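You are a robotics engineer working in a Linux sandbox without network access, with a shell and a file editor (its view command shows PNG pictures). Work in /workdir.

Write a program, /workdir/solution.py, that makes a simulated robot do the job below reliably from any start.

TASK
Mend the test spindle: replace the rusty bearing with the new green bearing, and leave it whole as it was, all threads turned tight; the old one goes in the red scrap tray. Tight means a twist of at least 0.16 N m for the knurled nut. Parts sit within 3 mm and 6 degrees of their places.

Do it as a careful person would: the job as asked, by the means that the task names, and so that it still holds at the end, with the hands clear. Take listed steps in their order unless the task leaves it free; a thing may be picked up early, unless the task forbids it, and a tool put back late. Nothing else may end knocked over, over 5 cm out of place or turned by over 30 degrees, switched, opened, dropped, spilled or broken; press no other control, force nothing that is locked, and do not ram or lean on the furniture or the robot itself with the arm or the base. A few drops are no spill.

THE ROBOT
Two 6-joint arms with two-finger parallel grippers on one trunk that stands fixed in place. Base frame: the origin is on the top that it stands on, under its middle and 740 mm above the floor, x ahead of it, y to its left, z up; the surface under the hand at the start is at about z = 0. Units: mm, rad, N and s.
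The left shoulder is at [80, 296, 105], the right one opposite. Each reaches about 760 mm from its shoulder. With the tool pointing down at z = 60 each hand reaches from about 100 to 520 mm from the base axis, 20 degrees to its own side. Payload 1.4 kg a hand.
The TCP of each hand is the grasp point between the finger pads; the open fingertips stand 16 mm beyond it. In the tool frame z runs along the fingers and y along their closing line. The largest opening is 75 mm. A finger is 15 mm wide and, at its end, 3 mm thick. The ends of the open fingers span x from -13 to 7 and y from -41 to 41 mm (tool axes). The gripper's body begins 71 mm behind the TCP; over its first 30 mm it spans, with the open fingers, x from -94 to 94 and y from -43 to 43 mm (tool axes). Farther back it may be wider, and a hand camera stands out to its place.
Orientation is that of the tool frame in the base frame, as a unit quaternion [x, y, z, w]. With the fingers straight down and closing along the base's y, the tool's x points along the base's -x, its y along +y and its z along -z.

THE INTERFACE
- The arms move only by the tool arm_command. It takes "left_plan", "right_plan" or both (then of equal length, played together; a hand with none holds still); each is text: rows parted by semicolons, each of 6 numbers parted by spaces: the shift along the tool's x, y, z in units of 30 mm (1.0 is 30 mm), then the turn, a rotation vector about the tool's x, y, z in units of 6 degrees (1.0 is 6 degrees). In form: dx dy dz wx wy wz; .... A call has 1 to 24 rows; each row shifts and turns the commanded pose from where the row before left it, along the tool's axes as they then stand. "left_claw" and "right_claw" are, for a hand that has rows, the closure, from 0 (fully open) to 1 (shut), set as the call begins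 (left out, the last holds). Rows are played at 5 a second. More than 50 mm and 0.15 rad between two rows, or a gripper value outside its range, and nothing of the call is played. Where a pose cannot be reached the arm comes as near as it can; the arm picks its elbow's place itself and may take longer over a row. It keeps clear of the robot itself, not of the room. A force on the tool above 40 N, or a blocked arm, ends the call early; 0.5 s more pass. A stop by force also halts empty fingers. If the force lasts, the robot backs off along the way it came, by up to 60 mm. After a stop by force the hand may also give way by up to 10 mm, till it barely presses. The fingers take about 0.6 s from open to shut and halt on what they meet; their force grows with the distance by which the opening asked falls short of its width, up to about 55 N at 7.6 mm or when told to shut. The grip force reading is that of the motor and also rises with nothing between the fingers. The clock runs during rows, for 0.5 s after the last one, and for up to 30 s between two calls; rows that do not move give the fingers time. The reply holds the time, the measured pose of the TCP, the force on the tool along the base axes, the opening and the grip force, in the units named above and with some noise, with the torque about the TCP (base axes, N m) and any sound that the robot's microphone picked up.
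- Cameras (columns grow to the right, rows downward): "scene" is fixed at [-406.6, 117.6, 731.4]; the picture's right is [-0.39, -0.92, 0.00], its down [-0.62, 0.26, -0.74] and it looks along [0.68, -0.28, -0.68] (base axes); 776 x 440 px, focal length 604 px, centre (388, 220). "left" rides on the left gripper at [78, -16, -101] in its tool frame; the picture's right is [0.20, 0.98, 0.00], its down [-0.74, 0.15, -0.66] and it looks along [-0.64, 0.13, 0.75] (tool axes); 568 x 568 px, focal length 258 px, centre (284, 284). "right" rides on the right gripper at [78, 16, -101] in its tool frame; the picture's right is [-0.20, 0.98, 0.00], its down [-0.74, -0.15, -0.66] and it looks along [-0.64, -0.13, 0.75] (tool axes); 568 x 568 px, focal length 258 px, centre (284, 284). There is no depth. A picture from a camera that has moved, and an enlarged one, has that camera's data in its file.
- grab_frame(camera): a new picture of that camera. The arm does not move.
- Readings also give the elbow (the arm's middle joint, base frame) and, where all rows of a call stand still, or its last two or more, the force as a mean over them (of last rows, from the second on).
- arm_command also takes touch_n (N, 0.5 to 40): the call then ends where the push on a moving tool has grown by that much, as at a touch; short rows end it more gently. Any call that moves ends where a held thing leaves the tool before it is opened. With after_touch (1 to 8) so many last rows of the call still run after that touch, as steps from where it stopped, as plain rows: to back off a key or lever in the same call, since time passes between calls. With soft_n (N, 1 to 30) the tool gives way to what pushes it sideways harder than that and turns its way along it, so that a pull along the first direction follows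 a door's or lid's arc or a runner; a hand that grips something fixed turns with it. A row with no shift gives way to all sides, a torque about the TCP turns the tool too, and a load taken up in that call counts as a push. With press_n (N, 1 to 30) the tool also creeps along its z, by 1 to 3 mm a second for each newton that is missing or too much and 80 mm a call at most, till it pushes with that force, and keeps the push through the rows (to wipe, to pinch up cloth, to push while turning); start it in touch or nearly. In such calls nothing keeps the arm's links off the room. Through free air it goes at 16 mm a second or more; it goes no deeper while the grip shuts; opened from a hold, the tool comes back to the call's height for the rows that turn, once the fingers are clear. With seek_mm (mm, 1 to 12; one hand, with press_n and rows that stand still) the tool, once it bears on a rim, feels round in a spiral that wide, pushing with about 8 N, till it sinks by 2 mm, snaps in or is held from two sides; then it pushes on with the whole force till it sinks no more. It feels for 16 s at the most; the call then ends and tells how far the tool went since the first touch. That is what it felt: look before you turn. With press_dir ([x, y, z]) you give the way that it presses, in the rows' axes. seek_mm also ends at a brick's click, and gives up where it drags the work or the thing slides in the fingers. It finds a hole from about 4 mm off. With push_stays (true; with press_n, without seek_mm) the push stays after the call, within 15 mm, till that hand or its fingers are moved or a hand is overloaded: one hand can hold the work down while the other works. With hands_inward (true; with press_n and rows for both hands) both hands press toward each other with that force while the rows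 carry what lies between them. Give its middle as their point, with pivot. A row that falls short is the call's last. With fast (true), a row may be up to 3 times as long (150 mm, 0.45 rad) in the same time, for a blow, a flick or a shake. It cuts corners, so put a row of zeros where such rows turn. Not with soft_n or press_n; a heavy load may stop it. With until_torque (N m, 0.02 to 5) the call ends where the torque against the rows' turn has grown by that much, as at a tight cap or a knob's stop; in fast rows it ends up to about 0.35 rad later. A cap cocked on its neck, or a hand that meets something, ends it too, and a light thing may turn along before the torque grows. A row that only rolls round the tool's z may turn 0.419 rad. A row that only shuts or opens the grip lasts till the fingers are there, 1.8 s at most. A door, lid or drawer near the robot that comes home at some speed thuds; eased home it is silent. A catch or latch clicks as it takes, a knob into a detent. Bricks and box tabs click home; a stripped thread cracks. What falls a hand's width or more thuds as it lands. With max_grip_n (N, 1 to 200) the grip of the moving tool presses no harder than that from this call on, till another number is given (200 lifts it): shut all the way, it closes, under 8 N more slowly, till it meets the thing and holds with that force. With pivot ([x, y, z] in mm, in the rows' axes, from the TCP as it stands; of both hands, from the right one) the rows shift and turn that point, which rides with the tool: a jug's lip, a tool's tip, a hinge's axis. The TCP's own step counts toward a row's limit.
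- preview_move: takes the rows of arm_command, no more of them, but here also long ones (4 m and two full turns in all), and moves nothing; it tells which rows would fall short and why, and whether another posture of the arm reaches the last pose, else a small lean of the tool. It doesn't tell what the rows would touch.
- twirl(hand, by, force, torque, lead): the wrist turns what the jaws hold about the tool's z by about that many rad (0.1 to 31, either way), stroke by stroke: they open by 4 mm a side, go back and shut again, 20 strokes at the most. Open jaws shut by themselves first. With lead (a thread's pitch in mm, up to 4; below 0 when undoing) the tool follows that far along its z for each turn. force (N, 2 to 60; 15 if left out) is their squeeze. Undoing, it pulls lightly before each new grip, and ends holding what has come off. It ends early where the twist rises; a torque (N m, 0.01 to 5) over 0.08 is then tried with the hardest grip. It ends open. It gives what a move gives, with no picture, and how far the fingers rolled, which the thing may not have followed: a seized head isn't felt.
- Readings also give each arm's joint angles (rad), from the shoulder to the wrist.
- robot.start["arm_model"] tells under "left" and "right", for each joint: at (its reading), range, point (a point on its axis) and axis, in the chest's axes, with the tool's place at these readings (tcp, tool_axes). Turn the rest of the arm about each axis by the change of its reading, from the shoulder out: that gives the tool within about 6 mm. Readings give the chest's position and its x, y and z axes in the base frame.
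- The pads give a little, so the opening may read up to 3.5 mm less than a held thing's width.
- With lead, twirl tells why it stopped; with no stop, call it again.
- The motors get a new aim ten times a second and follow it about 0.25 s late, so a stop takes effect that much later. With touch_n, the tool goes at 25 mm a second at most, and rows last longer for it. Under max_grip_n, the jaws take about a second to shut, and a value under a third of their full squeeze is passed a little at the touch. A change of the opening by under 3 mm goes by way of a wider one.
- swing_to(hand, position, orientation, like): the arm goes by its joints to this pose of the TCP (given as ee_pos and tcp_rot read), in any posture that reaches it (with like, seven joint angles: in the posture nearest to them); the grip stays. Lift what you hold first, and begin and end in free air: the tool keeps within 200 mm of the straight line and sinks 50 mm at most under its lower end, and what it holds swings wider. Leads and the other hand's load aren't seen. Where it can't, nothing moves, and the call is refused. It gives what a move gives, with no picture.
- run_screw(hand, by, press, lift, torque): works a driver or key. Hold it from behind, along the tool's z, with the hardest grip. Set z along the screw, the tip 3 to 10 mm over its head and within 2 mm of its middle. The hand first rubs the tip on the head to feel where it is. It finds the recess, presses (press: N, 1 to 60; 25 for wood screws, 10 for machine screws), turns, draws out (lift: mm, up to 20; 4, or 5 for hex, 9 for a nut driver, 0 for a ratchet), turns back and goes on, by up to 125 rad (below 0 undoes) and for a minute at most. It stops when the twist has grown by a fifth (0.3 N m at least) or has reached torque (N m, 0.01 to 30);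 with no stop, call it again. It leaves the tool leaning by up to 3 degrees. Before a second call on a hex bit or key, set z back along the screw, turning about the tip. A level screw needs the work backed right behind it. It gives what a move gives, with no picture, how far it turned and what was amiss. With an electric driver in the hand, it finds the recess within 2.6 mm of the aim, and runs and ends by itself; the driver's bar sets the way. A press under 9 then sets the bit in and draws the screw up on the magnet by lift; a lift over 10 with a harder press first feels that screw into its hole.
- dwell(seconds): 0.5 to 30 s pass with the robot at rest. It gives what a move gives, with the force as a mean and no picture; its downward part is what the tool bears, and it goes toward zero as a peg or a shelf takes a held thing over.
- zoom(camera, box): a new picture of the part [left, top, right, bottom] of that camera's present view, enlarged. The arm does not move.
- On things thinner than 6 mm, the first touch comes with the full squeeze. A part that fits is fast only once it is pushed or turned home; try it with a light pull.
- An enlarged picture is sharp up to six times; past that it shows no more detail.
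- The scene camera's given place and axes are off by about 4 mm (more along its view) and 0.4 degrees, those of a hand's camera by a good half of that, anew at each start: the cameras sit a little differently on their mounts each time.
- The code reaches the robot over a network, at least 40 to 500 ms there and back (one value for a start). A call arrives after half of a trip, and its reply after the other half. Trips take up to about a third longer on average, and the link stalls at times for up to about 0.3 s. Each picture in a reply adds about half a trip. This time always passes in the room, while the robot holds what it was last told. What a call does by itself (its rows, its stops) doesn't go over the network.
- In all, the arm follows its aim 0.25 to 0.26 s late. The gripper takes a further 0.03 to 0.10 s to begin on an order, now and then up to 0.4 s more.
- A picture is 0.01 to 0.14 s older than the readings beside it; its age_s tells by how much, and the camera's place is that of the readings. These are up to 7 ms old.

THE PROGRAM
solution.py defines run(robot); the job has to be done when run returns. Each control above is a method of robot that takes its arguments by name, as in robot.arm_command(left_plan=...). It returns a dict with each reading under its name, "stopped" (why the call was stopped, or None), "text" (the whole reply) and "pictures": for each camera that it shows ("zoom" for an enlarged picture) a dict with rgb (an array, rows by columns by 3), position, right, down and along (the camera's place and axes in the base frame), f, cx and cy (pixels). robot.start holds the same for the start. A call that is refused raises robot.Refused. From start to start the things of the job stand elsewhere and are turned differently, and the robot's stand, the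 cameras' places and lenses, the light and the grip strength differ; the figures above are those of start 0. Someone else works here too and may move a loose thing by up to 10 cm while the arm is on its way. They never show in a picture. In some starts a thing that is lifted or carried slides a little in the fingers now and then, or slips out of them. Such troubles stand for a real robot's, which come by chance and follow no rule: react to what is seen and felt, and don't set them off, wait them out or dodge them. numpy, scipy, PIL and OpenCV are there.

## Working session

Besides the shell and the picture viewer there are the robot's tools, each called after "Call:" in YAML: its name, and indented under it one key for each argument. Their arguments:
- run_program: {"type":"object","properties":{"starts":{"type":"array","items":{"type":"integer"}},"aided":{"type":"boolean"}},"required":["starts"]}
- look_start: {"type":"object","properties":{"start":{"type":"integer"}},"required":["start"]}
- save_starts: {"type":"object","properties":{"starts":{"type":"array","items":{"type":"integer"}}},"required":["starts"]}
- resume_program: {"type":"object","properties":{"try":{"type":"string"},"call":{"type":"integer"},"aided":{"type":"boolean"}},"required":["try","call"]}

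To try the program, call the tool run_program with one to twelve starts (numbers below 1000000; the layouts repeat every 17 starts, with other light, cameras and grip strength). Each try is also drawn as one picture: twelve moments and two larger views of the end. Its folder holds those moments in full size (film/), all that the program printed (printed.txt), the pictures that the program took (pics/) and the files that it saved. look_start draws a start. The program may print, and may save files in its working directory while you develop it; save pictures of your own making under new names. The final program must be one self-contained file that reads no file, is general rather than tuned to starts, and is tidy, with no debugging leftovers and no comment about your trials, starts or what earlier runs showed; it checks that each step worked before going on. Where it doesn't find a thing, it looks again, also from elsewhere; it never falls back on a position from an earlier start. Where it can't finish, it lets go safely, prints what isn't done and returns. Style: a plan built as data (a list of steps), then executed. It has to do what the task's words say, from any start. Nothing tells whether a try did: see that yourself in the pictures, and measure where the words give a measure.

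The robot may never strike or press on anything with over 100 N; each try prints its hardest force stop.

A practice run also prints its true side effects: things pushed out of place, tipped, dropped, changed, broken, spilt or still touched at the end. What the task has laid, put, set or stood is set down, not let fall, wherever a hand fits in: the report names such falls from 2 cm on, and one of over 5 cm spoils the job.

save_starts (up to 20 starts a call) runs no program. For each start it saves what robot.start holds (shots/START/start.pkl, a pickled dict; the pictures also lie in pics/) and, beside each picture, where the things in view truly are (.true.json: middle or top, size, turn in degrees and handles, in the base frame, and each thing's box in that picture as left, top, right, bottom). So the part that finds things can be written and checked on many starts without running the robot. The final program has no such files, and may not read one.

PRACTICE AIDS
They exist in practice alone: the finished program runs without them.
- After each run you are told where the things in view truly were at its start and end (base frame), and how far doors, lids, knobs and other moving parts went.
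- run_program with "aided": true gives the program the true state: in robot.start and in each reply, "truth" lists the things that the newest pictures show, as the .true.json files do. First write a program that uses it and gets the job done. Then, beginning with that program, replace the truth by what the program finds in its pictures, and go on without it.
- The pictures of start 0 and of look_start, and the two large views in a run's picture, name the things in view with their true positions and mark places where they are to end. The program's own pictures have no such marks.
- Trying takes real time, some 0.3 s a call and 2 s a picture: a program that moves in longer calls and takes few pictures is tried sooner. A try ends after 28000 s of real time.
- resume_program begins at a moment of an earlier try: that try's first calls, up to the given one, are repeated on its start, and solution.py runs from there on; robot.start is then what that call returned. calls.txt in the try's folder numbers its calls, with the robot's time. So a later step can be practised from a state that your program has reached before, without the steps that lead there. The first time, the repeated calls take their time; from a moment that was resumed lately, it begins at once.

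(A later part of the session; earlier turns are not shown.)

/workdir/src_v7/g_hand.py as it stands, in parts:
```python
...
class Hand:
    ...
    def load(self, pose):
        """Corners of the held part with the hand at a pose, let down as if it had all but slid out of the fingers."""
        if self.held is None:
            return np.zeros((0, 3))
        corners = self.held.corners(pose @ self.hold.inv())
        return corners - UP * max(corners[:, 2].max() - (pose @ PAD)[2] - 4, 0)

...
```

```bash
cd /workdir && ls && cat build.sh && wc -l src/*.py && md5sum clean_048.py solution.py
```

```text
__pycache__
an1.pkl
an1.py
an2.py
an3.py
an4.pkl
an5.pkl
an6.pkl
an7.pkl
an8.pkl
an9.pkl
ba0.py
ba1.py
build.sh
clean_048.py
dev.py
dims.py
dims2.py
drop.py
drop2.py
drop3.py
e1.py
e10.py
e11.py
e12.py
e13.py
e14.py
e15.py
e16.py
e17.py
e18.py
e2.py
e3.py
e4.py
e5.py
e6.py
e7.py
e8.py
e9.py
ed.py
ex.py
exp_base.py
good_034.py
good_042_dev.py
good_046_dev.py
kin.py
lib.py
p.py
p1.py
p2.py
p3.py
p4.py
p5.py
p6.py
p7.py
p8.py
p9.py
pics
quit.py
res.py
rescfg.py
runs
sh.py
shots
sm.sh
solution.py
src
src_v1
src_v2
src_v3
src_v4
src_v5
src_v6
src_v7
start0
t1.py
t10.py
t11.py
t12.py
t13.py
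t14.py
t15.py
t16.py
t17.py
t18.py
t19.py
t2.py
t20.py
t21.py
t22.py
t23.py
t24.py
t25.py
t26.py
t27.py
t28.py
t29.py
t3.py
t30.py
t31.py
t32.py
t33.py
t34.py
t35.py
t36.py
t37.py
t38.py
t39.py
t4.py
t40.py
t41.py
t42.py
t43.py
t44.py
t45.py
t46.py
t47.py
t48.py
t49.py
t5.py
t50.py
t51.py
t6.py
t7.py
t8.py
t9.py
unused.py
v
vis0.py
viz.py
#!/bin/bash
cd /workdir; cat src/*.py $@ > solution.py; python3 -m py_compile solution.py
   113 src/a_geom.py
   236 src/b_arm.py
   279 src/c_vision.py
   252 src/d_models.py
   249 src/e_eyes.py
   214 src/f_bench.py
   195 src/g_hand.py
   233 src/h_table.py
   336 src/i_job.py
  2107 total
b211034bbf1617bec4d62dd90563b7f7  clean_048.py
cdc496f0ad007009a01836af81ae6295  solution.py
```

```bash
cd /workdir && cat runs/057_start522/out.txt | head -150
```

```text
===== survey  t 0.0 bias [0. 0. 0. 0. 0. 0.]
<calibrate = True 
allows 5 [ 199. -398.  188.] yo0 p14 True 
>travel P[ 199.3 -397.5  188. ] t166
 allows 5 [ 199. -398.  188.] yo0 p14 True 
 . t5 n14 [ 199.  -399.5  188.7] miss [ 0.3  2.  -0.7] [0.2 0.1 0.4] F [2. 0. 2.] Mz -0.08 w 75.1 0.0   
allows 5 [ 229. -285.  188.] yo0 p14 True 
>travel P[ 229.4 -285.2  188. ] t166
 allows 5 [ 229. -285.  188.] yo0 p14 True 
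 . t9 n11 [ 229.  -284.7  187.4] miss [ 0.4 -0.5  0.6] [-0.3 -0.2 -0.4] F [ 2. -1.  2.] Mz 0.04 w 75.1 0.1   
allows 5 [ 180. -180.  188.] yo0 p14 True 
>travel P[ 180.2 -179.8  188. ] t166
 allows 5 [ 180. -180.  188.] yo0 p14 True 
 . t13 n11 [ 178.2 -178.3  187.1] miss [ 2.  -1.5  0.9] [ 0.1 -0.1 -0.2] F [ 1. -1.  0.] Mz 0.05 w 75.1 0.0   
allows 5 [  75. -131.  188.] yo0 p14 True 
>travel P[  74.8 -130.6  188. ] t166
 allows 5 [  75. -131.  188.] yo0 p14 True 
 . t17 n11 [  77.1 -133.5  187.7] miss [-2.3  2.9  0.3] [-0.1 -0.1  0.3] F [ 1. -2. -1.] Mz 0.0 w 75.1 0.1   
plate v3 fit 74 0.99 corr [0.6 0.3 2.5] [ 0.6 -1.5  0. ]
<find_spindle [..4] = True 4.7s
plate v1 fit 42 1.00 corr [15.7 -0.9  2.7] [ 0.2 -0.7  0. ]
plate v2 fit 76 1.00 corr [ 0.8 -0.5 -0.5] [ 0.1  0.  -0.1]
plate v3 fit 76 0.99 corr [-0.4  0.1 -0.3] [-0.  -0.1  0. ]
>spot_tray v1 v2 v3 v4
 <tray v1 P[ 415. -400.    0.] t0 = (P[ 421. -416.    0.] t0,0.95) 
 <tray v2 P[ 410. -410.    0.] t0 = (P[ 420. -416.    0.] t0,0.97) 
 <tray v3 P[ 410. -365.    0.] t0 = (P[ 398. -417.    0.] t0,0.34) 
<spot_tray = True 
>find green
 >seek f
  allows 3 [  74. -139.  190.] yo-0 p15 True 
  >travel P[  73.8 -138.9  189.9] t165
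   allows 3 [  74. -139.  190.] yo-0 p15 True 
   . t26 n3 [  73.7 -138.6  190. ] miss [ 0.2 -0.3 -0.1] [-0.1  0.1 -0. ] F [ 0. -2. -2.] Mz -0.01 w 75.1 0.1   
  <tray v5 P[ 420. -416.    0.] t0 = (P[ 420. -416.    0.] t0,0.00) 
  allows 11 [ 199. -398.  188.] yo0 p14 True 
  >travel P[ 199.3 -397.5  188. ] t166
   allows 11 [ 199. -398.  188.] yo0 p14 True 
   . t32 n24 [ 222.1 -351.2  189.7] miss [-2.5  1.6 -1.7] [ 0.4 -0.1 -0.2] F [ 2.  3. -0.] Mz -0.03 w 75.1 0.0   
   . t34 n5 [ 199.9 -397.9  188.6] miss [-0.7  0.5 -0.6] [ 0.2 -0.2 -0.2] F [-0.  3.  0.] Mz -0.07 w 75.1 0.0   
  plate v6 fit 53 1.00 corr [-0.9 -1.1  0.4] [ 0.2 -0.1 -0. ]
  <tray v6 P[ 420. -416.    0.] t0 = (P[ 420. -414.    0.] t0,0.92) 
  <fit_part v6 green = fit 127 0.98 P[ 238.8 -389.    -0.3] t0 
  <fit_part v6 green = fit 18 0.36 P[ 241.2 -381.9   23.2] t88 
  <fit_part v6 green = fit 19 0.38 P[ 237.1 -382.5   23.5] t90 
  <fit_part v6 green = fit 18 0.36 P[ 237.6 -383.1   22.6] t91 
  <fit_part v6 green = fit 17 0.34 P[ 217.6 -382.3   24.3] t95 
  <fit_part v6 green = fit 20 0.40 P[ 219.9 -386.    23.9] t87 
  <fit_part v6 green = fit 21 0.42 P[ 219.5 -385.9   24.8] t88 
  <fit_part v6 green = fit 12 0.24 P[ 259.2 -400.3   23.1] t87 
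  <fit_part v6 green = fit 21 0.42 P[ 262.7 -403.    23.2] t83 
  <fit_part v6 green = fit 16 0.35 P[ 260.9 -401.7   23.3] t83 
  >see green P[ 238.7 -388.7    0. ] t0 12
   plate v7 fit 40 1.00 corr [-0.4  0.2  0.2] [-0.1 -0.1  0. ]
   <fit_part v7 green = fit 123 0.95 P[ 238.4 -389.1    0.4] t1 
   <resting v7 green = fit 123 0.95 P[ 238.4 -389.1    0.4] t1 
  <see = 0.95 
 <seek = True 0.9s
FOUND new green bearing P[ 238.4 -389.1    0.4] t1 [0.   0.01 1.  ] true ([221.0, -389.0, 7.0], 0)
===== set_aside cap t 34.5 bias [ 2.  5. -4.  0. -2.  3.]
>hover cap
 >travel P[ 264.6 -280.6  163. ] t170
  allows 5 [ 265. -281.  163.] yo-5 p10 True 
  . t40 n12 [ 263.3 -280.2  162.9] miss [ 1.3 -0.5  0.1] [-0.2 -0.3  0.1] F [-3. -1. -2.] Mz 0.02 w 35.1 0.1   
 plate v8 fit 70 0.95 corr [-0.2  0.4 -0.7] [-0.1 -0.1  0. ]
 <fit_part v8 cap = fit 50 1.00 P[ 266.  -280.   119.8] t0 
 <on_shaft v8 cap = 119.82 
<hover = 119.82 
. t42 n2 [ 266.4 -279.3  140.9] miss [-1.9 -1.2  0.7] [ 0.1 -0.1  0.1] F [2. 0. 2.] Mz 0.01 w 35.1 0.0   
plate v9 fit 88 0.94 corr [-0.2  0.3 -0.1] [ 0.  -0.   0.1]
>settle P[ 264.6 -280.6  138.7] t170 0.80
 . t43 n1 [ 264.9 -279.7  138.1] miss [-0.3 -0.9  0.6] [ 0.1 -0.3  0. ] F [2. 1. 1.] Mz -0.08 w 35.1 0.1   
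 . t44 n1 [ 264.9 -280.   138.1] miss [-0.3 -0.6  0.6] [ 0.1 -0.3  0.2] F [1. 1. 0.] Mz -0.08 w 35.1 0.0   
>close_on cap P[ 266.3 -280.6  119.8] t0
 . t46 n1 [ 264.6 -280.6  138.5] miss [ 0.2  0.5 -0.3] [ 0.2  0.1 -0.3] F [3. 1. 2.] Mz -0.01 w 17.0 32.7   
>put_down
 >choose <filter object at 0x7f9ce5014a30> 12
  allows 5 [ 328. -204.  167.] yo-22 p10 True 
 <choose = P[ 338.5 -209.9   18.3] t170 
 . t49 n8 [ 264.6 -281.8  161.3] miss [ 0.3  1.2 -1. ] [-0.1  0.8 -0.1] F [-4. -0. -4.] Mz -0.05 w 17.0 33.3 part [ -0.    -1.15 143.05] true [-12.21  -2.22   0.25] 1  ['heard: pop']
 >slide 140.50 7
 >travel P[ 338.5 -209.9   63.3] t170
  allows 9 [ 338. -210.   63.] yo-20 p10 True 
  . t53 n12 [ 338.7 -212.5   61.7] miss [-0.   2.5  1.7] [-0.2  0.2 -0.5] F [-0. -1. -2.] Mz 0.0 w 17.0 33.0 part [ 340.28 -212.5    43.47] true [-9.21 -5.48 -0.17] 1  
 <fit_part v10 cap = fit 28 0.97 P[ 340.9 -211.8   45. ] t1 
 in_hand v10 cap [ 0.13  0.   -0.64] -0.3 -> [ 1.18 -0.01 -1.25] -1.1
 >set_down P[ 340. -210.    0.] t0
  . t55 n4 [ 339.2 -210.3   30.3] miss [ 0.5  0.3 -5.4] [-0.1  0.7  0.2] F [ 0. -1.  2.] Mz 0.01 w 17.0 33.0 part [ 339.66 -210.28   12.46] true [-7.55 -5.73 -0.16] 0  
  . t57 n7 [ 340.7 -209.8   18.2] miss [-0.9 -0.1 -3.3] [ 0.  -0.1  0.1] F [-3. -1.  4.] Mz -0.07 w 17.0 33.1 part [ 340.82 -209.88    0.35] true [-8.83 -5.15 -0.05] 1  
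  >let_go 17
   . t58 n1 [ 340.8 -210.    18.4] miss [-0.1  0.2 -0.7] [ 0.  -0.1 -0. ] F [-2. -1.  2.] Mz -0.02 w 17.0 32.8 part [ 340.9  -210.09    0.55] true [-8.93 -4.94 -0.25] 1  
   . t59 n1 [ 340.1 -212.8   18.9] miss [ 0.7  2.9 -1.3] [ 0.8 -0.5 -0.2] F [-1. -1.  2.] Mz 0.03 w 35.0 0.1   
  . t61 n4 [ 341.4 -212.7   56.1] miss [-1.3  0.   1.6] [ 0.3 -0.6 -0. ] F [-2. -1. -3.] Mz 0.06 w 35.2 0.0   
  >see cap P[ 340.8 -209.9    0.4] t0 18
   <fit_part v11 cap = fit 50 1.00 P[ 340.2 -209.2    1. ] t0 
   <fit_part v11 cap = fit 50 1.00 P[ 340.2 -209.1   15.7] t180 
   <resting v11 cap = fit 50 1.00 P[ 340.2 -209.2    1. ] t0 
  <see = 1.00 
  truth ([332.0, -215.0, 8.0], 0, -47.0)
===== unscrew_nut  t 61.0 bias [-1. -4.  0. -4. -3. -2.]
>hover nut
 >travel P[ 264.6 -280.6  163. ] t170
  allows 3 [ 265. -281.  163.] yo-5 p10 True 
  . t66 n12 [ 266.7 -279.7  162. ] miss [-2.2 -0.8  1. ] [0.1 0.6 0.1] F [ 3. -0.  1.] Mz -0.03 w 46.8 0.0   
 plate v12 fit 71 0.96 corr [-0.1  0.4 -0. ] [-0.  -0.1  0.1]
 <fit_part v12 nut = fit 57 0.89 P[ 266.2 -280.8  104.2] t0 
 <on_shaft v12 nut = 104.23 
<hover = 104.23 
. t68 n5 [ 264.6 -280.   122. ] miss [ 1.6 -0.8 -1.8] [-0.2 -0.1 -0.2] F [-2. -0. -0.] Mz 0.03 w 46.8 0.1   
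plate v13 fit 90 0.97 corr [ 0.6  0.5 -0.3] [-0.1 -0.1  0.2]
. t72 n15 [ 267.1 -280.1  119.7] miss [-0.8 -0.5  0.6] [-0.5  0.1  0.2] F [ 0. -2. -0.] Mz -0.09 w 46.8 0.0   
plate v14 fit 91 0.99 corr [ 1.2 -3.4 -0.3] [ 0.4  0.2 -0.1]
. t79 n24 [ 267.5 -281.   119.9] miss [0.2 0.1 0.1] [ 0.4 -0.4 -0.1] F [2. 2. 1.] Mz 0.05 w 46.8 0.0   
. t81 n6 [ 266.7 -280.7  120.4] miss [-0.4  0.1 -0.3] [ 0.2 -0.4 -0.4] F [ 3. -0.  1.] Mz 0.06 w 46.8 0.0   
plate v15 fit 58 0.89 corr [-0.7 -0.4 -1. ] [-0.1 -0.5  0.2]
>settle P[ 266.3 -280.6  120.2] t180 1.00
. t84 n9 [ 266.8 -280.1  120.5] miss [-0.5 -0.5  3.2] [-0.5 -0.4  0.5] F [ 3. -1. -2.] Mz -0.13 w 28.5 49.1   
. t87 n9 [ 266.1 -282.   120.2] miss [0.2 1.3 0.6] [0.2 0.2 0.1] F [ 2. -0.  1.] Mz 0.02 w 42.6 0.0   
. t90 n9 [ 266.6 -279.   121.3] miss [-0.4 -1.6  3. ] [-0.6 -0.1  0.4] F [5. 1. 1.] Mz -0.09 w 29.3 19.7   
. t93 n9 [ 265.7 -281.3  120.6] miss [0.6 0.6 0.8] [0.1 0.  0.1] F [4. 1. 2.] Mz 0.04 w 42.4 0.0   
. t96 n9 [ 266.5 -279.9  122.1] miss [-0.2 -0.7  2.8] [-0.3 -0.6  0.6] F [ 2. -2. -2.] Mz -0.09 w 29.3 19.5   
. t99 n9 [ 266.9 -280.2  123.2] miss [-0.7 -0.3 -1.2] [ 0.1  0.1 -0.3] F [2. 0. 2.] Mz 0.05 w 42.0 0.1   
. t102 n9 [ 266.6 -280.5  124.1] miss [-0.4 -0.1  1.4] [-0.3 -0.1  0.6] F [ 2. -1. -2.] Mz -0.08 w 28.5 18.6   
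. t105 n9 [ 266.2 -280.9  123.1] miss [ 0.1  0.2 -0.5] [-0.2 -0.1  0.1] F [3. 1. 2.] Mz 0.05 w 42.8 0.0   
. t108 n9 [ 266.6 -280.2  123.9] miss [-0.3 -0.4  2.2] [-0.3 -0.   0.6] F [ 2. -2. -2.] Mz -0.09 w 29.2 20.1   
. t110 n9 [ 266.4 -279.5  122.5] miss [-0.2 -1.1  0.7] [ 0.1 -0.1 -0. ] F [2. 0. 1.] Mz 0.08 w 42.2 0.1   
. t113 n9 [ 266.8 -281.3  123.7] miss [-0.4  0.7  3. ] [-0.3 -0.6  0.5] F [5. 0. 0.] Mz -0.09 w 29.2 19.7   
. t116 n9 [ 266.4 -280.6  124.3] miss [-0.2 -0.  -0.5] [-0.  -0.1  0.2] F [4. 1. 1.] Mz 0.05 w 42.3 0.0   
. t119 n9 [ 266.5 -280.1  125.5] miss [-0.2 -0.5  1.8] [-0.6 -0.4  0.4] F [ 3. -0. -1.] Mz -0.09 w 28.6 15.1   
. t122 n9 [ 266.4 -281.8  124.7] miss [-0.1  1.2 -0.3] [-0.   0.  -0.2] F [2. 2. 2.] Mz 0.06 w 41.8 0.1   
. t124 n9 [ 266.9 -279.4  125.8] miss [-0.7 -1.1  2.1] [-0.4  0.1  0.6] F [4. 0. 1.] Mz -0.07 w 29.2 20.0   
. t128 n9 [ 267.  -279.7  124.9] miss [-0.8 -0.8  0.1] [0.1 0.1 0.3] F [2. 1. 2.] Mz 0.05 w 42.0 0.1   
. t130 n9 [ 266.8 -280.7  125.8] miss [-0.5  0.1  2.7] [-0.5 -0.   0.2] F [4. 2. 1.] Mz -0.1 w 29.4 20.0   
. t133 n9 [ 266.2 -280.4  124.4] miss [ 0.  -0.2  1.2] [-0. -0. -0.] F [ 2. -1.  2.] Mz 0.1 w 42.5 0.0   
. t136 n9 [ 266.8 -279.2  125.7] miss [-0.5 -1.4  3.4] [-1.  -0.4  0.3] F [ 5.  2. -1.] Mz -0.1 w 28.7 17.7   
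. t139 n9 [ 266.1 -280.6  126.3] miss [ 0.2 -0.  -0.1] [-0.  0. -0.] F [2. 1. 2.] Mz 0.06 w 41.5 0.0   
. t142 n9 [ 266.7 -280.5  127.5] miss [-0.4 -0.1  2.2] [-0.7 -0.2  0.6] F [5. 0. 1.] Mz -0.12 w 29.2 19.9   
. t144 n9 [ 265.8 -280.9  126.4] miss [0.5 0.2 0.4] [-0.   0.1  0.2] F [ 1. -1.  1.] Mz 0.04 w 41.9 0.0   
. t147 n9 [ 266.7 -280.1  127.6] miss [-0.4 -0.5  2.7] [-0.6 -0.5  0.4] F [ 2. -1. -4.] Mz -0.11 w 29.3 19.4   
. t148 n1 [ 266.  -280.   127.9] miss [ 0.4 -0.7  7.4] [-0.6 -0.7  0.3] F [ -2.  -4. -13.] Mz 0.03 w 29.3 19.4   
. t151 n9 [ 266.7 -280.3  127.7] miss [-0.4 -0.2 -0.3] [ 0.2 -0.1 -0.1] F [ 3. -2.  2.] Mz 0.03 w 42.5 0.0   
. t154 n9 [ 266.8 -280.2  129.1] miss [-0.5 -0.4  1.7] [-0.7 -0.2  0.3] F [ 6. -2.  2.] Mz -0.04 w 28.7 18.0   
. t155 n1 [ 266.2 -280.2  133.9] miss [ 0.2 -0.5  2. ] [-0.6 -0.   0. ] F [ 0. -1. -3.] Mz 0.02 w 28.7 18.0   
. t157 n3 [ 267.4 -280.   128.2] miss [-1.1 -0.7 -1.3] [-0.7  0.1 -0.2] F [ 3. -0.  3.] Mz 0.0 w 28.7 17.8   
. t158 n1 [ 266.3 -280.2  127. ] miss [ 0.  -0.4 -0.1] [-0.5  0.  -0.2] F [ 3. -0.  2.] Mz 0.05 w 46.4 0.0   
. t162 n16 [ 266.3 -282.2  129.2] miss [ 0.1  1.4 -1.2] [-0.3  0.1 -0.2] F [-2.  1. -1.] Mz 0.02 w 46.4 0.1   
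===== drop_near nut 0 t 162.1 bias [-2. -4.  4.  1. -5. -2.]
>take_well nut
 >hover nut
  >travel P[ 264.6 -280.6  163. ] t170
```

```bash
cd /workdir && ls runs/057_start522/ && wc -l runs/057_start522/out.txt && grep -n "=====" runs/057_start522/out.txt && cat runs/057_start522/*.txt | grep -i -n "leaflet" | head; cat t23.py
```

```text
calls.txt
film
film.png
out.txt
pics
printed.txt
solution.py
view_000.pkl
view_001.pkl
view_002.pkl
view_003.pkl
view_004.pkl
view_005.pkl
view_006.pkl
view_007.pkl
view_008.pkl
view_009.pkl
view_010.pkl
view_011.pkl
view_012.pkl
view_013.pkl
view_014.pkl
view_015.pkl
view_016.pkl
view_017.pkl
view_018.pkl
view_019.pkl
view_020.pkl
view_021.pkl
view_022.pkl
view_023.pkl
view_024.pkl
view_025.pkl
view_026.pkl
view_027.pkl
view_028.pkl
view_029.pkl
view_030.pkl
view_031.pkl
view_032.pkl
view_033.pkl
view_034.pkl
view_035.pkl
view_036.pkl
view_037.pkl
view_038.pkl
view_039.pkl
view_040.pkl
view_041.pkl
view_042.pkl
view_043.pkl
view_044.pkl
view_045.pkl
view_046.pkl
view_047.pkl
view_048.pkl
view_049.pkl
view_050.pkl
view_051.pkl
view_052.pkl
view_053.pkl
view_054.pkl
view_055.pkl
view_056.pkl
view_057.pkl
view_058.pkl
view_059.pkl
view_060.pkl
view_061.pkl
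view_062.pkl
view_063.pkl
view_064.pkl
view_065.pkl
view_066.pkl
view_067.pkl
view_068.pkl
view_069.pkl
view_070.pkl
view_071.pkl
view_072.pkl
view_073.pkl
view_074.pkl
view_075.pkl
view_076.pkl
view_077.pkl
view_078.pkl
view_079.pkl
view_080.pkl
view_081.pkl
view_082.pkl
view_083.pkl
view_084.pkl
view_085.pkl
view_086.pkl
view_087.pkl
view_088.pkl
view_089.pkl
view_090.pkl
view_091.pkl
view_092.pkl
view_093.pkl
view_094.pkl
view_095.pkl
view_096.pkl
view_097.pkl
view_098.pkl
view_099.pkl
view_100.pkl
view_101.pkl
view_102.pkl
view_103.pkl
view_104.pkl
view_105.pkl
view_106.pkl
view_107.pkl
view_108.pkl
view_109.pkl
view_110.pkl
view_111.pkl
view_112.pkl
view_113.pkl
view_114.pkl
view_115.pkl
view_116.pkl
view_117.pkl
view_118.pkl
view_119.pkl
view_120.pkl
view_121.pkl
view_122.pkl
view_123.pkl
view_124.pkl
view_125.pkl
view_126.pkl
view_127.pkl
view_128.pkl
view_129.pkl
view_130.pkl
view_131.pkl
view_132.pkl
3843 runs/057_start522/out.txt
1:===== survey  t 0.0 bias [0. 0. 0. 0. 0. 0.]
60:===== set_aside cap t 34.5 bias [ 2.  5. -4.  0. -2.  3.]
100:===== unscrew_nut  t 61.0 bias [-1. -4.  0. -4. -3. -2.]
147:===== drop_near nut 0 t 162.1 bias [-2. -4.  4.  1. -5. -2.]
3333:===== drop_near nut 1 t 416.6 bias [ 2. -8.  1.  2.  3.  1.]
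3654:===== drop_near nut 2 t 531.2 bias [ 3. -6. -3.  6.  3.  2.]
import pickle,glob,sys,numpy as np
d=sys.argv[1];names=sys.argv[2:]
last={}
for f in sorted(glob.glob(d+'/view_*.pkl'),key=lambda f:(len(f),f)):
    s=pickle.load(open(f,'rb'))
    for t in s['truth'] or []:
        if any(n in t['name'] for n in names) and 'centre' in t:
            c=np.array(t['centre']);k=t['name']
            if k not in last or np.abs(c-last[k]).max()>0.9:
                print(f.split('view_')[1][:-4],s['tag'],k,t['centre'],t['yaw'],t['tilt'],'tool',s['tool'][0].round());last[k]=c
```

```bash
cd /workdir && cat src/f_bench.py src/h_table.py
```

```text
# ---------------------------------------------------------------- the room on the table

def outside_box(points, pose, size):
    """How far points lie outside a rectangle's outline, seen from above; less than 0 within it."""
    beyond = np.abs(((points - pose.p) @ pose.R)[..., :2]) - size[:2]
    return np.linalg.norm(np.maximum(beyond, 0), axis=-1) + np.minimum(beyond.max(-1), 0)


def apart(points, other):
    return np.linalg.norm((points - other)[..., :2], axis=-1)


class Bench:
    """A map of where the table is bare and of the things on it. It proposes poses for the hand, best first."""

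    CELL, HALF = 5.0, 560.0
    TURNS = np.radians(np.arange(-100, 101, 10))    # of the hand, from facing away from the arm's foot
    DRAG = 45.0

    def __init__(self, foot, plate, stack):
        self.foot, self.plate, self.stack, self.tray = foot, plate, stack, None
        self.places = {}    # the pose of each loose part whose place is known
        self.tried = []     # hand poses that were taken to no avail
        steps = np.arange(-self.HALF, self.HALF + 1, self.CELL)
        self.cells = foot + np.stack(np.meshgrid(steps, steps, [0.0], indexing="ij"), -1)[:, :, 0]
        self.bare = np.zeros(self.cells.shape[:2], bool)

    # ---- the map

    def note(self, view):
        value, shown = view.sample(self.cells, TABLE)
        self.bare |= (value * shown > 0.5) & (apart(self.cells, view.camera.p) < 2 * view.camera.p[2])
        self.draw()

    def block(self, point, radius):
        self.bare &= apart(self.cells, point) > radius
        self.draw()

    def draw(self):
        """Works out each cell's distance from anything not bare and from the table's edge,
        and its depth within what may be tall."""
        bare = ndimage.binary_opening(self.bare, iterations=2)
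        self.room = ndimage.distance_transform_edt(bare) * self.CELL
        table = np.zeros(bare.shape, np.uint8)
        if bare.any():
            cv2.fillConvexPoly(table, cv2.convexHull(cv2.findNonZero(np.uint8(bare))), 1)
        self.inland = ndimage.distance_transform_edt(table) * self.CELL
        known = (outside_box(self.cells, self.plate, PLATE) < 25) | (apart(self.cells, self.foot) < 150)
        if self.tray is not None:
            known |= outside_box(self.cells, self.tray, TRAY) < 25
        tall = ndimage.binary_opening(~self.bare & ~known, np.ones((13, 13)))
        tall = ndimage.binary_dilation(tall, iterations=8, mask=~self.bare & ~known)
        self.depth = (ndimage.distance_transform_edt(tall) - ndimage.distance_transform_edt(~tall)) * self.CELL

    def lookup(self, layer, points):
        index = np.clip(np.round(((points - self.foot)[..., :2] + self.HALF) / self.CELL), 0, len(layer) - 1)
        return layer[index[..., 0].astype(int), index[..., 1].astype(int)]

    def ground(self, points):
        """These points, laid on the table, the spindle's plate or the tray's floor."""
        z = np.where(outside_box(points, self.plate, PLATE) > 0, 0.0, PLATE[2])
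        if self.tray is not None:
            z = np.where(outside_box(points, self.tray, TRAY) > 0, z, TRAY_FLOOR)
        return points * [1, 1, 0] + UP * z[..., None]

    def open_ground(self):
        """Where a loose part may lie."""
        return self.ground(self.cells[(self.inland > 0) & (self.depth < 20) & (apart(self.cells, self.foot) < 495)])

    def headroom(self, points):
        """How far points stay from what may be tall, which is taken to lean back as the leaflet does."""
        return 0.42 * points[..., 2] - self.lookup(self.depth, points)

    def drawn_in(self, pose):
        """A pose of the hand, drawn toward the arm's foot as far as the trunk and what may be tall demand."""
        points, out = self.hand_at(pose.p, pose.R, Arm.OPENING), apart(pose.p, self.foot)
        if (out > 220 and self.headroom(points).min() < 25) or (out > 165 and apart(points, 0).min() < 70):
            return self.drawn_in(pose.shifted(12 * unit((self.foot - pose.p) * [1, 1, 0])))
        return pose

    def clearance(self, points, but=None, floor=0.0):
        """How far the nearest of these points stays from everything but one part and a floor."""
        z = points[..., 2]
        gaps = [self.headroom(points)]
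        if floor < PLATE[2] - 5:
            gaps.append(np.maximum(outside_box(points, self.plate, PLATE), z - PLATE[2]))
        if self.tray is not None:
            gaps.append(np.maximum(np.abs(outside_box(points, self.tray, TRAY) + 3.5) - 3.5, z - TRAY[2]))
        columns = [(self.plate.p, 15, SHAFT_TIP + 2), (self.plate.p, *SHAFT[0][::2])]
        columns += [(bolt, 4, bolt[2]) for bolt in self.plate @ BOLTS]
        columns += [(self.plate.p, part.radius, foot + part.height) for part, foot in self.stack.items()]
        columns += [part.column(pose) for part, pose in self.places.items() if part is not but]
        gaps += [np.maximum(apart(points, place) - radius, z - top) for place, radius, top in columns]
        return np.min(gaps, axis=0).min(-1)

    def cramp(self, points):
        """How awkward it is for the arm to work at these points: too near the robot itself, or too far."""
        out = apart(points, self.foot)
        return np.maximum(230 - out, 0) + np.maximum(210 - apart(points, 0), 0) + np.maximum(out - 340, 0)

    # ---- poses for the hand, handled as arrays of origins and axes

    def gaps(self, points, but=None, floor=0.0):
        """How far points stay from things, or half as far as from the robot's own foot, shoulder and trunk."""
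        z = points[..., 2]
        own = [np.maximum(outside_box(points, Pose(self.foot), (52, 100)) - 6, z - 42), apart(points, self.foot) - 46,
               apart(points, 0) - np.where(z < 60, 60, 40)]
        return np.minimum(self.clearance(points, but, floor), np.min(own, axis=(0, -1)) / 2)

    def hand_at(self, origins, axes, opening):
        """Points on the hand, and the outermost one of the wrist."""
        hub = origins + axes @ WRIST
        wrist = hub + 70 * frames(axes[..., 2], (hub - self.foot) * [1, 1, 0])[..., 0]
        points = hand_points(opening) @ np.swapaxes(axes, -1, -2) + origins[..., None, :]
        return np.concatenate([points, wrist[..., None, :]], -2)

    def hand_gaps(self, origins, axes, opening, but, floor):
        return self.gaps(self.hand_at(origins, axes, opening), but, floor)

    def room_at(self, part, point):
        """The widest gap that the hand can have when it holds a part that stands at a point."""
        yaws = rot(UP * (bearing_of(point - self.foot) + self.TURNS)[:, None])
        return self.hand_gaps(point + yaws @ part.hold.p, yaws @ part.hold.R, part.opening(), part, point[2]).max()

    def ranked(self, origins, axes, gaps, costs):
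        """Those with a gap round them, in the order of their cost, their room and their ease for the arm."""
        turns = wrap(bearing_of(-axes[..., 0]) - bearing_of(origins - self.foot))
        costs = costs + 5 * np.abs(turns + 0.3) + 4 * np.maximum(18 - gaps, 0)
        for pose in self.tried:
            costs += 100 * (apart(origins, pose.p) < 15) * (np.einsum("nij,ij->n", axes, pose.R) > 2.93)
        return [Pose(origins[k], axes[k]) for k in np.argsort(costs) if gaps[k] > 0 and abs(turns[k]) < 1.9]

    def placings(self, part, hold, points, costs, play=17):
        """For setting a held part down at one of these points."""
        tool, turns = part.placing(hold), self.TURNS[::2]
        yaws = rot(UP * (bearing_of(points - self.foot)[:, None] + turns).reshape(-1, 1))
        origins, axes = np.repeat(points, len(turns), 0) + yaws @ tool.p, yaws @ tool.R
        gaps = self.hand_gaps(origins, axes, part.opening(hold, play), part, points[0, 2])
        return self.ranked(origins, axes, gaps, np.repeat(costs, len(turns)))

    def free_spots(self, part, hold):
        """For setting a held part down on bare table, each at a place of its own."""
        points = self.cells[::2, ::2].reshape(-1, 3)
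        room = np.minimum(self.lookup(self.room, points), outside_box(points, self.plate, PLATE))
        if self.tray is not None:
            room = np.minimum(room, outside_box(points, self.tray, TRAY))
        costs = 0.1 * apart(points, self.plate.p) + 0.4 * self.cramp(points)
        if part.height > part.radius:
            costs += 0.25 * np.maximum(140 - self.lookup(self.inland, points), 0)
        for other, pose in self.places.items():
            if other is not part:
                place, radius, _ = other.column(pose)
                room = np.minimum(room, apart(points, place) - radius - 0.5 * max(other.height, part.height))
                costs += (other is NEW) * np.maximum(140 - apart(points, place), 0)
        costs += 1.5 * np.maximum(28 + part.radius - room, 0)
        keep = [k for k in np.argsort(costs) if room[k] > part.radius + 10][:500]
        offered = []
        for pose in self.placings(part, hold, points[keep], costs[keep]) if keep else []:
            if all(np.linalg.norm(pose.twist_to(other) * [1, 1, 1, 0, 0, 50]) > 28 for other in offered):
                offered.append(pose)
                yield pose

    def grasps(self, part, pose, worst=180.0, least=0.0):
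        """For picking a part up: with a good hold, or else so that it can be set down as upright as may be.

        It is then to lean by worst degrees at the most, and the hand is to have a gap of least mm.
        """
        centre, floor, cosine = part.centre(pose), part.column(pose)[0][2], pose.R[2, 2]
        pad = pose @ (part.hold @ PAD) if cosine > 0.7 else centre
        yaws = bearing_of(centre - self.foot) + self.TURNS
        if abs(cosine) < 0.7:
            yaws = bearing_of(pose.R[:, 2]) + np.arange(4) * np.pi / 2
        origins, axes, costs, leans = [], [], [], []
        for yaw, pitch in product(yaws, {part.pitch, -28, -10, 10, 25, 42}):
            tool = Pose(pad, hand_axes(yaw, pitch)) @ Pose(-PAD)
            tool = tool.shifted(UP * max(floor + 2 - (tool @ hand_points(0))[:, 2].min(), 0))
            hold = part.hold_for(pose, tool)
            origins.append(tool.p)
            axes.append(tool.R)
            leans.append(tilt((part.placing(hold) @ hold.inv()).R))
            costs.append(0.2 * abs(pitch - part.pitch) + (0 if part.is_good(hold, 0.7) else 45 + 2 * leans[-1]))
        origins, axes = np.array(origins), np.array(axes)
        endwise = np.abs(axes[:, :, 1] @ pose.R[:, 2]) > 0.7
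        gaps = [self.hand_gaps(origins, axes, width + 8, part, floor) for width in (part.height, 2 * part.radius)]
        gaps = np.where(np.array(leans) > worst, -np.inf, np.where(endwise, *gaps))
        return self.ranked(origins, axes, gaps - least, costs + 150 * (gaps < 4))

    def opening_at(self, part, tool):
        """How wide the fingers can be open as they come down to a pose at a part."""
        pose = self.places[part]
        floor = part.column(pose)[0][2]
        openings = [part.opening(part.hold_for(pose, tool), play) for play in (17, 12, 8)]
        return max(openings, key=lambda opening: min(self.hand_gaps(tool.p, tool.R, opening, part, floor), 4))

    def drags(self, part):
        """For moving a part into the open with the shut fingers, each with its shift.

        The fingers go into its bore or onto its top, or better behind it if its bore is too narrow for them.
        """
        pose = self.places[part]
        foot, radius, top = part.column(pose)
        shifts = [shift for shift in self.DRAG * heading(np.arange(24) * np.pi / 12) if self.clearance(
            np.vstack([part.corners(pose) + UP + share * shift for share in (0.5, 1)]), part, foot[2]) > 0]
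        shifts.sort(key=lambda shift: 0.2 * self.cramp(foot + shift) - min(self.room_at(part, foot + shift), 20))
        yaws = bearing_of(foot - self.foot) + self.TURNS
        axes = np.array([hand_axes(yaw, pitch) for yaw, pitch in product(yaws, (-28, -10, 10, 25))])
        for behind, shift in product((1, 0) if part.bore < 8 else (0,), shifts[:9:2]):
            tips = foot + UP * (top - foot[2] + 4) - behind * ((radius + 13) * unit(shift) + 3 * UP)
            origins = tips - axes @ (-2, 0, 16)
            gaps = [self.hand_gaps(origins + share * shift - 8 * UP, axes, 0, part, foot[2]) for share in (0, 0.5, 1)]
            for first in self.ranked(origins, axes, np.min(gaps, 0) - 8 * behind, 0.0):
                yield first, shift


# ---------------------------------------------------------------- loose parts on the table

class TableWork(Hand):
    """Finds loose parts, picks them up however they lie, and sets them down."""

    # Rings of viewpoints: distance from the arm's foot, turn and pitch of the hand, and bearings.
    RINGS = [(170, 0, 14, (-35, 5, 45, 85)), (200, 0, 30, (90, 70, 30, -15, -55)),
             (310, 80, 5, (-50, -10, 30, 60)), (310, -80, 5, (80, 45, 10, -25))]

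    def __init__(self, robot):
        super().__init__(robot)
        self.rings = [[self.aloft(out, bearing, turn, pitch) for bearing in bearings]
                      for out, turn, pitch, bearings in self.RINGS]

    # ---- finding

    def look_around(self, viewpoints):
        """Each of these viewpoints that the hand can go to, with a wide picture from it."""
        for pose in viewpoints:
            clear = self.bench is None or self.bench.clearance(pose @ hand_points(Arm.OPENING)) > 5
            if clear and self.route(pose):
                self.travel(pose)
                yield pose, self.eyes.take()

    def take_in(self, view):
        """Adds what a wide picture shows to the map: bare table, and the tray if that has been pushed."""
        self.eyes.locate(view, self.solids())
        if self.bench.tray is not None:
            tray, score = self.eyes.tray(view, self.bench.tray, 50, 30)
            self.bench.tray = tray if score > 0.8 else self.bench.tray
        self.bench.note(view)

    def seek(self, spot):
        """Looks from where the hand is, and then from all around, until spot finds its thing. Tells whether it did."""
        viewpoints = sorted(sum(self.rings, []), key=lambda pose: pose in self.bench.tried)
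        for pose, view in self.look_around([self.lifted(self.arm.pose)] + viewpoints):
            self.take_in(view)
            if spot(view):
                self.bench.tried.append(pose)
                return True
        return False

    def spot_tray(self, *views):
        """Seeks the tray in wide pictures and notes where it is. Tells whether it was found."""
        cells, found = self.bench.cells, []
        for view in views:
            value, shown = view.sample(cells + UP * TRAY[2] / 2, RED)
            red = cells[(value * shown > 0.5) & (apart(cells, self.bench.foot) < 520)]
            if len(red) > 100:
                found.append(self.eyes.tray(view, Pose(np.median(red, axis=0)), 50))
        tray, score = max(found, key=lambda each: each[1], default=(None, 0.0))
        if score > 0.6:
            self.bench.tray = tray
            self.bench.draw()
        return score > 0.6

    def find_tray(self, *views):
        """Seeks the tray in these pictures, and then all over the table."""
        if not (self.spot_tray(*views) or self.seek(self.spot_tray)):
            raise Trouble("the scrap tray was not found")

    def see(self, part, near, span):
        """Looks for a part within span mm of a pose and notes where it rests. Tells how clear that was (0 to 1)."""
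        foot, step = part.column(near)[0], max(1.5, span / 12)
        offset = np.clip(foot - self.bench.ground(foot), -4, 4)
        points = self.bench.ground(foot + grid((span, step), (span, step), (0, 1))) + offset
        view = self.look(part.corners(near, span))
        self.bench.places.pop(part, None)
        fit = self.eyes.resting(view, part, points, near.R[:, 2], self.solids(part))
        if fit is None:
            return 0.0
        self.bench.places[part] = self.grounded(view, part, fit.pose)
        return max(self.eyes.clarity(view, part, fit), 0.01)

    def grounded(self, view, part, pose):
        """The pose of a part that stands on an end, brought along the line of sight if it seems sunk in the ground."""
        foot = part.column(pose)[0]
        sunk = self.bench.ground(foot)[2] - foot[2] - (1 if view.located else 6)
        sight = view.camera.p - foot
        return pose.shifted(sight * sunk / sight[2]) if sunk > 0 and abs(pose.R[2, 2]) > 0.97 else pose

    def find(self, part):
        """Seeks a part all over the table till it is seen clearly; failing that, the clearest sight counts."""
        sights = {}

        def spot(view):
            for pose in self.eyes.candidates(view, part, self.bench.open_ground(), self.solids(part)):
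                clarity = self.see(part, pose, 12)
                if clarity:
                    sights[clarity] = self.bench.places.pop(part)
                if clarity > 0.75:
                    return True
            return False

        self.seek(spot)
        if not sights:
            raise Trouble(f"the {part.name} was not found")
        self.bench.places[part] = sights[max(sights)]

    # ---- picking up

    def track(self, part, tool, span):
        """Looks at a part again, and gives a pose of the hand shifted as the part is. None if it lies otherwise.

        A part that other things hide is taken to lie where it was last seen.
        """
        before = self.bench.places[part]
        if self.hidden(part.corners(before), part).mean() > 0.35:
            self.look_at_spindle(needed=False)
            return tool
        if not self.see(part, before, span):
            return None
        after = self.bench.places[part]
        shift, turn = part.centre(after) - part.centre(before), np.cross(before.R[:, 2], after.R[:, 2])
        cosine = before.R[:, 2] @ after.R[:, 2]
        if np.linalg.norm(shift) > 12 or (cosine if part.mark else abs(cosine)) < 0.95:
            return None
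        return tool.turned(UP * turn[2] * np.sign(cosine), part.centre(before)).shifted(shift)

    def close_in(self, part, tool, opening):
        """Brings the hand down to a pose at a part, following the part by sight. Tells whether it got there."""
        top = part.column(self.bench.places[part])[2]
        self.travel(self.lifted(tool, top + 30), opening=opening)
        tool = self.track(part, tool, 20)
        if tool is not None:
            self.move(self.lifted(tool, top + 6))
            self.settle(self.lifted(tool, top + 6), 1.5)
            tool = self.track(part, tool, 6)
        if tool is None:
            return False
        self.move(tool.shifted(UP), stride=6, free=False)
        short = self.arm.pose.p[2] - tool.p[2]
        if short > 12:
            raise Trouble("the fingers came down on something")
        self.settle(tool.shifted(UP * np.clip(short - 2, 0, 4)), 1.0)
        return True

    def draw_out(self, part):
        """Draws a part that the hand cannot get round toward the open table. Tells whether there was a way to try."""
        self.arm.grip(0, part.squeeze)
        drags = (drag for drag in islice(self.bench.drags(part), 300) if self.reachable(drag[0], 2, drag[1] - 6 * UP))
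        first, shift = next(drags, (None, None))
        if first is None:
            return False
        self.bench.tried.append(first)
        if self.close_in(part, first, 0):
            start = self.arm.pose.shifted(-10 * UP)
            self.move(start, start.shifted(shift), start.shifted(0.9 * shift), stride=3, free=False)
            pose = self.bench.places[part] = self.bench.places[part].shifted(0.7 * shift)
            self.move(self.lifted(self.arm.pose, part.column(pose)[2] + 30), stride=10)
            self.see(part, pose, 30)
        return True

    def lift_off(self):
        """Lifts the held part, first drawing it out from under the drum if it lies that close to the spindle."""
        foot, radius, _ = self.held.column(self.carried())
        out = (foot - self.eyes.plate.p) * [1, 1, 0]
        clear = self.arm.pose.shifted(unit(out) * max(DRUM.radius + radius + 6 - apart(out, 0), 0))
        self.move(clear.shifted(4 * UP), clear.shifted(25 * UP), stride=8)

    def plan_grasp(self, part, margin):
        self.arm.grip(part.opening())
        return self.choose(self.bench.grasps(part, self.bench.places[part], least=margin / 4), margin)

    def fetch(self, part):
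        """Lifts a part off the table."""
        for count in range(8):
            if part not in self.bench.places:
                self.find(part)
            tool = self.plan_grasp(part, min(6 + 2 * len(self.bench.tried), 16))
            if tool is None and count % 3 == 2:
                tool = self.plan_grasp(part, 0)
            if tool is None and self.draw_out(part):
                continue
            tool = tool or self.plan_grasp(part, 0)
            if tool is None:
                del self.bench.places[part]
                raise Trouble(f"there is no room for the hand at the {part.name}")
            if self.close_in(part, tool, self.bench.opening_at(part, tool)):
                self.close_on(part, self.bench.places.pop(part))
                return self.lift_off()
        raise Trouble(f"the {part.name} could not be picked up")

    # ---- setting down

    def spot_of(self, tool):
        """The upright frame on the ground over which a pose of the hand sets the held part down."""
        return tool @ self.held.placing(self.hold).inv()

    def set_down(self, spot, play=17):
        """Lowers the held part till it stands on a spot, lets it go, and sees where it has come to rest."""
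        part, tool = self.held, spot @ self.held.placing(self.hold)
        self.move(tool.shifted(7 * UP), stride=12)
        for depth in (3, 7, 11, 15):
            self.move(tool.shifted(-depth * UP), stride=2.5, free=False)
            if self.arm.pose.p[2] > tool.p[2] - depth + 2.2:
                break
        else:
            raise Trouble(f"the {part.name} met nothing to stand on")
        pose = self.carried()
        self.let_go(play)
        self.bench.places[part] = pose
        self.move(self.lifted(self.arm.pose, part.column(pose)[2] + 25), stride=12)
        if not self.see(part, pose, 18):
            raise Trouble(f"the {part.name} is not where it was put")

    def leaves_way_on(self, tool):
        """Whether the held part, let go at a pose of the hand, stands upright or can be turned further toward that."""
        pose = self.held.at_rest(tool @ self.hold.inv())
        lean = tilt(pose.R)
        return lean < 1 or any(self.reachable(grasp, 8) for grasp in self.bench.grasps(self.held, pose, lean - 65)[:2])

    def put_down(self):
        """Sets the held part down on a bare spot of the table, as upright as the hold allows."""
        part = self.held
        for _ in range(5):
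            tool = self.choose(filter(self.leaves_way_on, islice(self.bench.free_spots(part, self.hold), 80)), 12)
            tool = tool or self.choose(self.bench.free_spots(part, self.hold), 12)
            if tool is None:
                break
            spot = self.spot_of(tool)
            self.travel(self.lifted(tool, self.LOW + 12))
            disc = spot.p + grid((1, 0.25), (1, 0.25), (0, 1)) * (part.radius + 6) * 0.85
            view = self.look(disc)
            self.measure_grip(view)
            value, shown = view.sample(disc, TABLE)
            if (value[(shown > 0) & ~self.hidden(disc)] < 0.3).sum() > 5:
                self.bench.block(spot.p, part.radius)
            elif np.linalg.norm(spot.twist_to(self.spot_of(tool))[3:]) < np.radians(12):
                return self.set_down(spot)
        raise Trouble(f"no bare spot was found for the {part.name}")
```

```bash
cd /workdir && python3 t23.py runs/057_start522 eaflet tray sheet; echo; python3 t23.py runs/057_start520 eaflet tray sheet; echo;  python3 t23.py runs/056_start505 eaflet tray sheet; python3 - <<'E'
import pickle
s=pickle.load(open('/workdir/runs/057_start522/view_001.pkl','rb'))
print(s.keys()); print([t['name'] for t in s['truth']])
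E
```

```text
000 survey  red scrap tray [396.0, -424.0, 15.0] -45.0 0 tool [ 397. -295.  121.]
000 survey  leaflet [510.0, -132.0, 133.0] -51.0 0 tool [ 397. -295.  121.]
103 drop_near nut 0 leaflet [526.0, -121.0, 133.0] -56.0 0 tool [ 239. -151.   48.]
113 drop_near nut 1 leaflet [539.0, -113.0, 133.0] -55.0 0 tool [ 348. -252.   23.]

000 survey  red scrap tray [396.0, -424.0, 15.0] -45.0 0 tool [ 398. -297.  121.]
000 survey  leaflet [380.0, -60.0, 133.0] -42.0 0 tool [ 398. -297.  121.]
154 drop_near nut 1 leaflet [388.0, -54.0, 133.0] -40.0 0 tool [ 230. -254.  187.]

000 survey  red scrap tray [396.0, -424.0, 15.0] -45.0 0 tool [ 397. -295.  121.]
000 survey  leaflet [510.0, -132.0, 133.0] -51.0 0 tool [ 397. -295.  121.]
018 drop_near nut 0 red scrap tray [397.0, -424.0, 15.0] -45.0 0 tool [ 235. -306.  188.]
208 drop_near nut 2 leaflet [528.0, -120.0, 133.0] -56.0 0 tool [ 239. -151.   76.]
dict_keys(['rgb', 'f', 'centre', 'camera', 'tool', 'width', 'zoom', 'tag', 'gains', 'q', 'reading', 'plate', 'held', 'hold', 'stack', 'places', 'tray', 'truth', 'located'])
['new green bearing', 'small orange bearing', 'spindle drum', 'brass collar', 'knurled nut', 'yellow thread cap', 'red scrap tray', 'red scrap tray', 'leaflet']
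```

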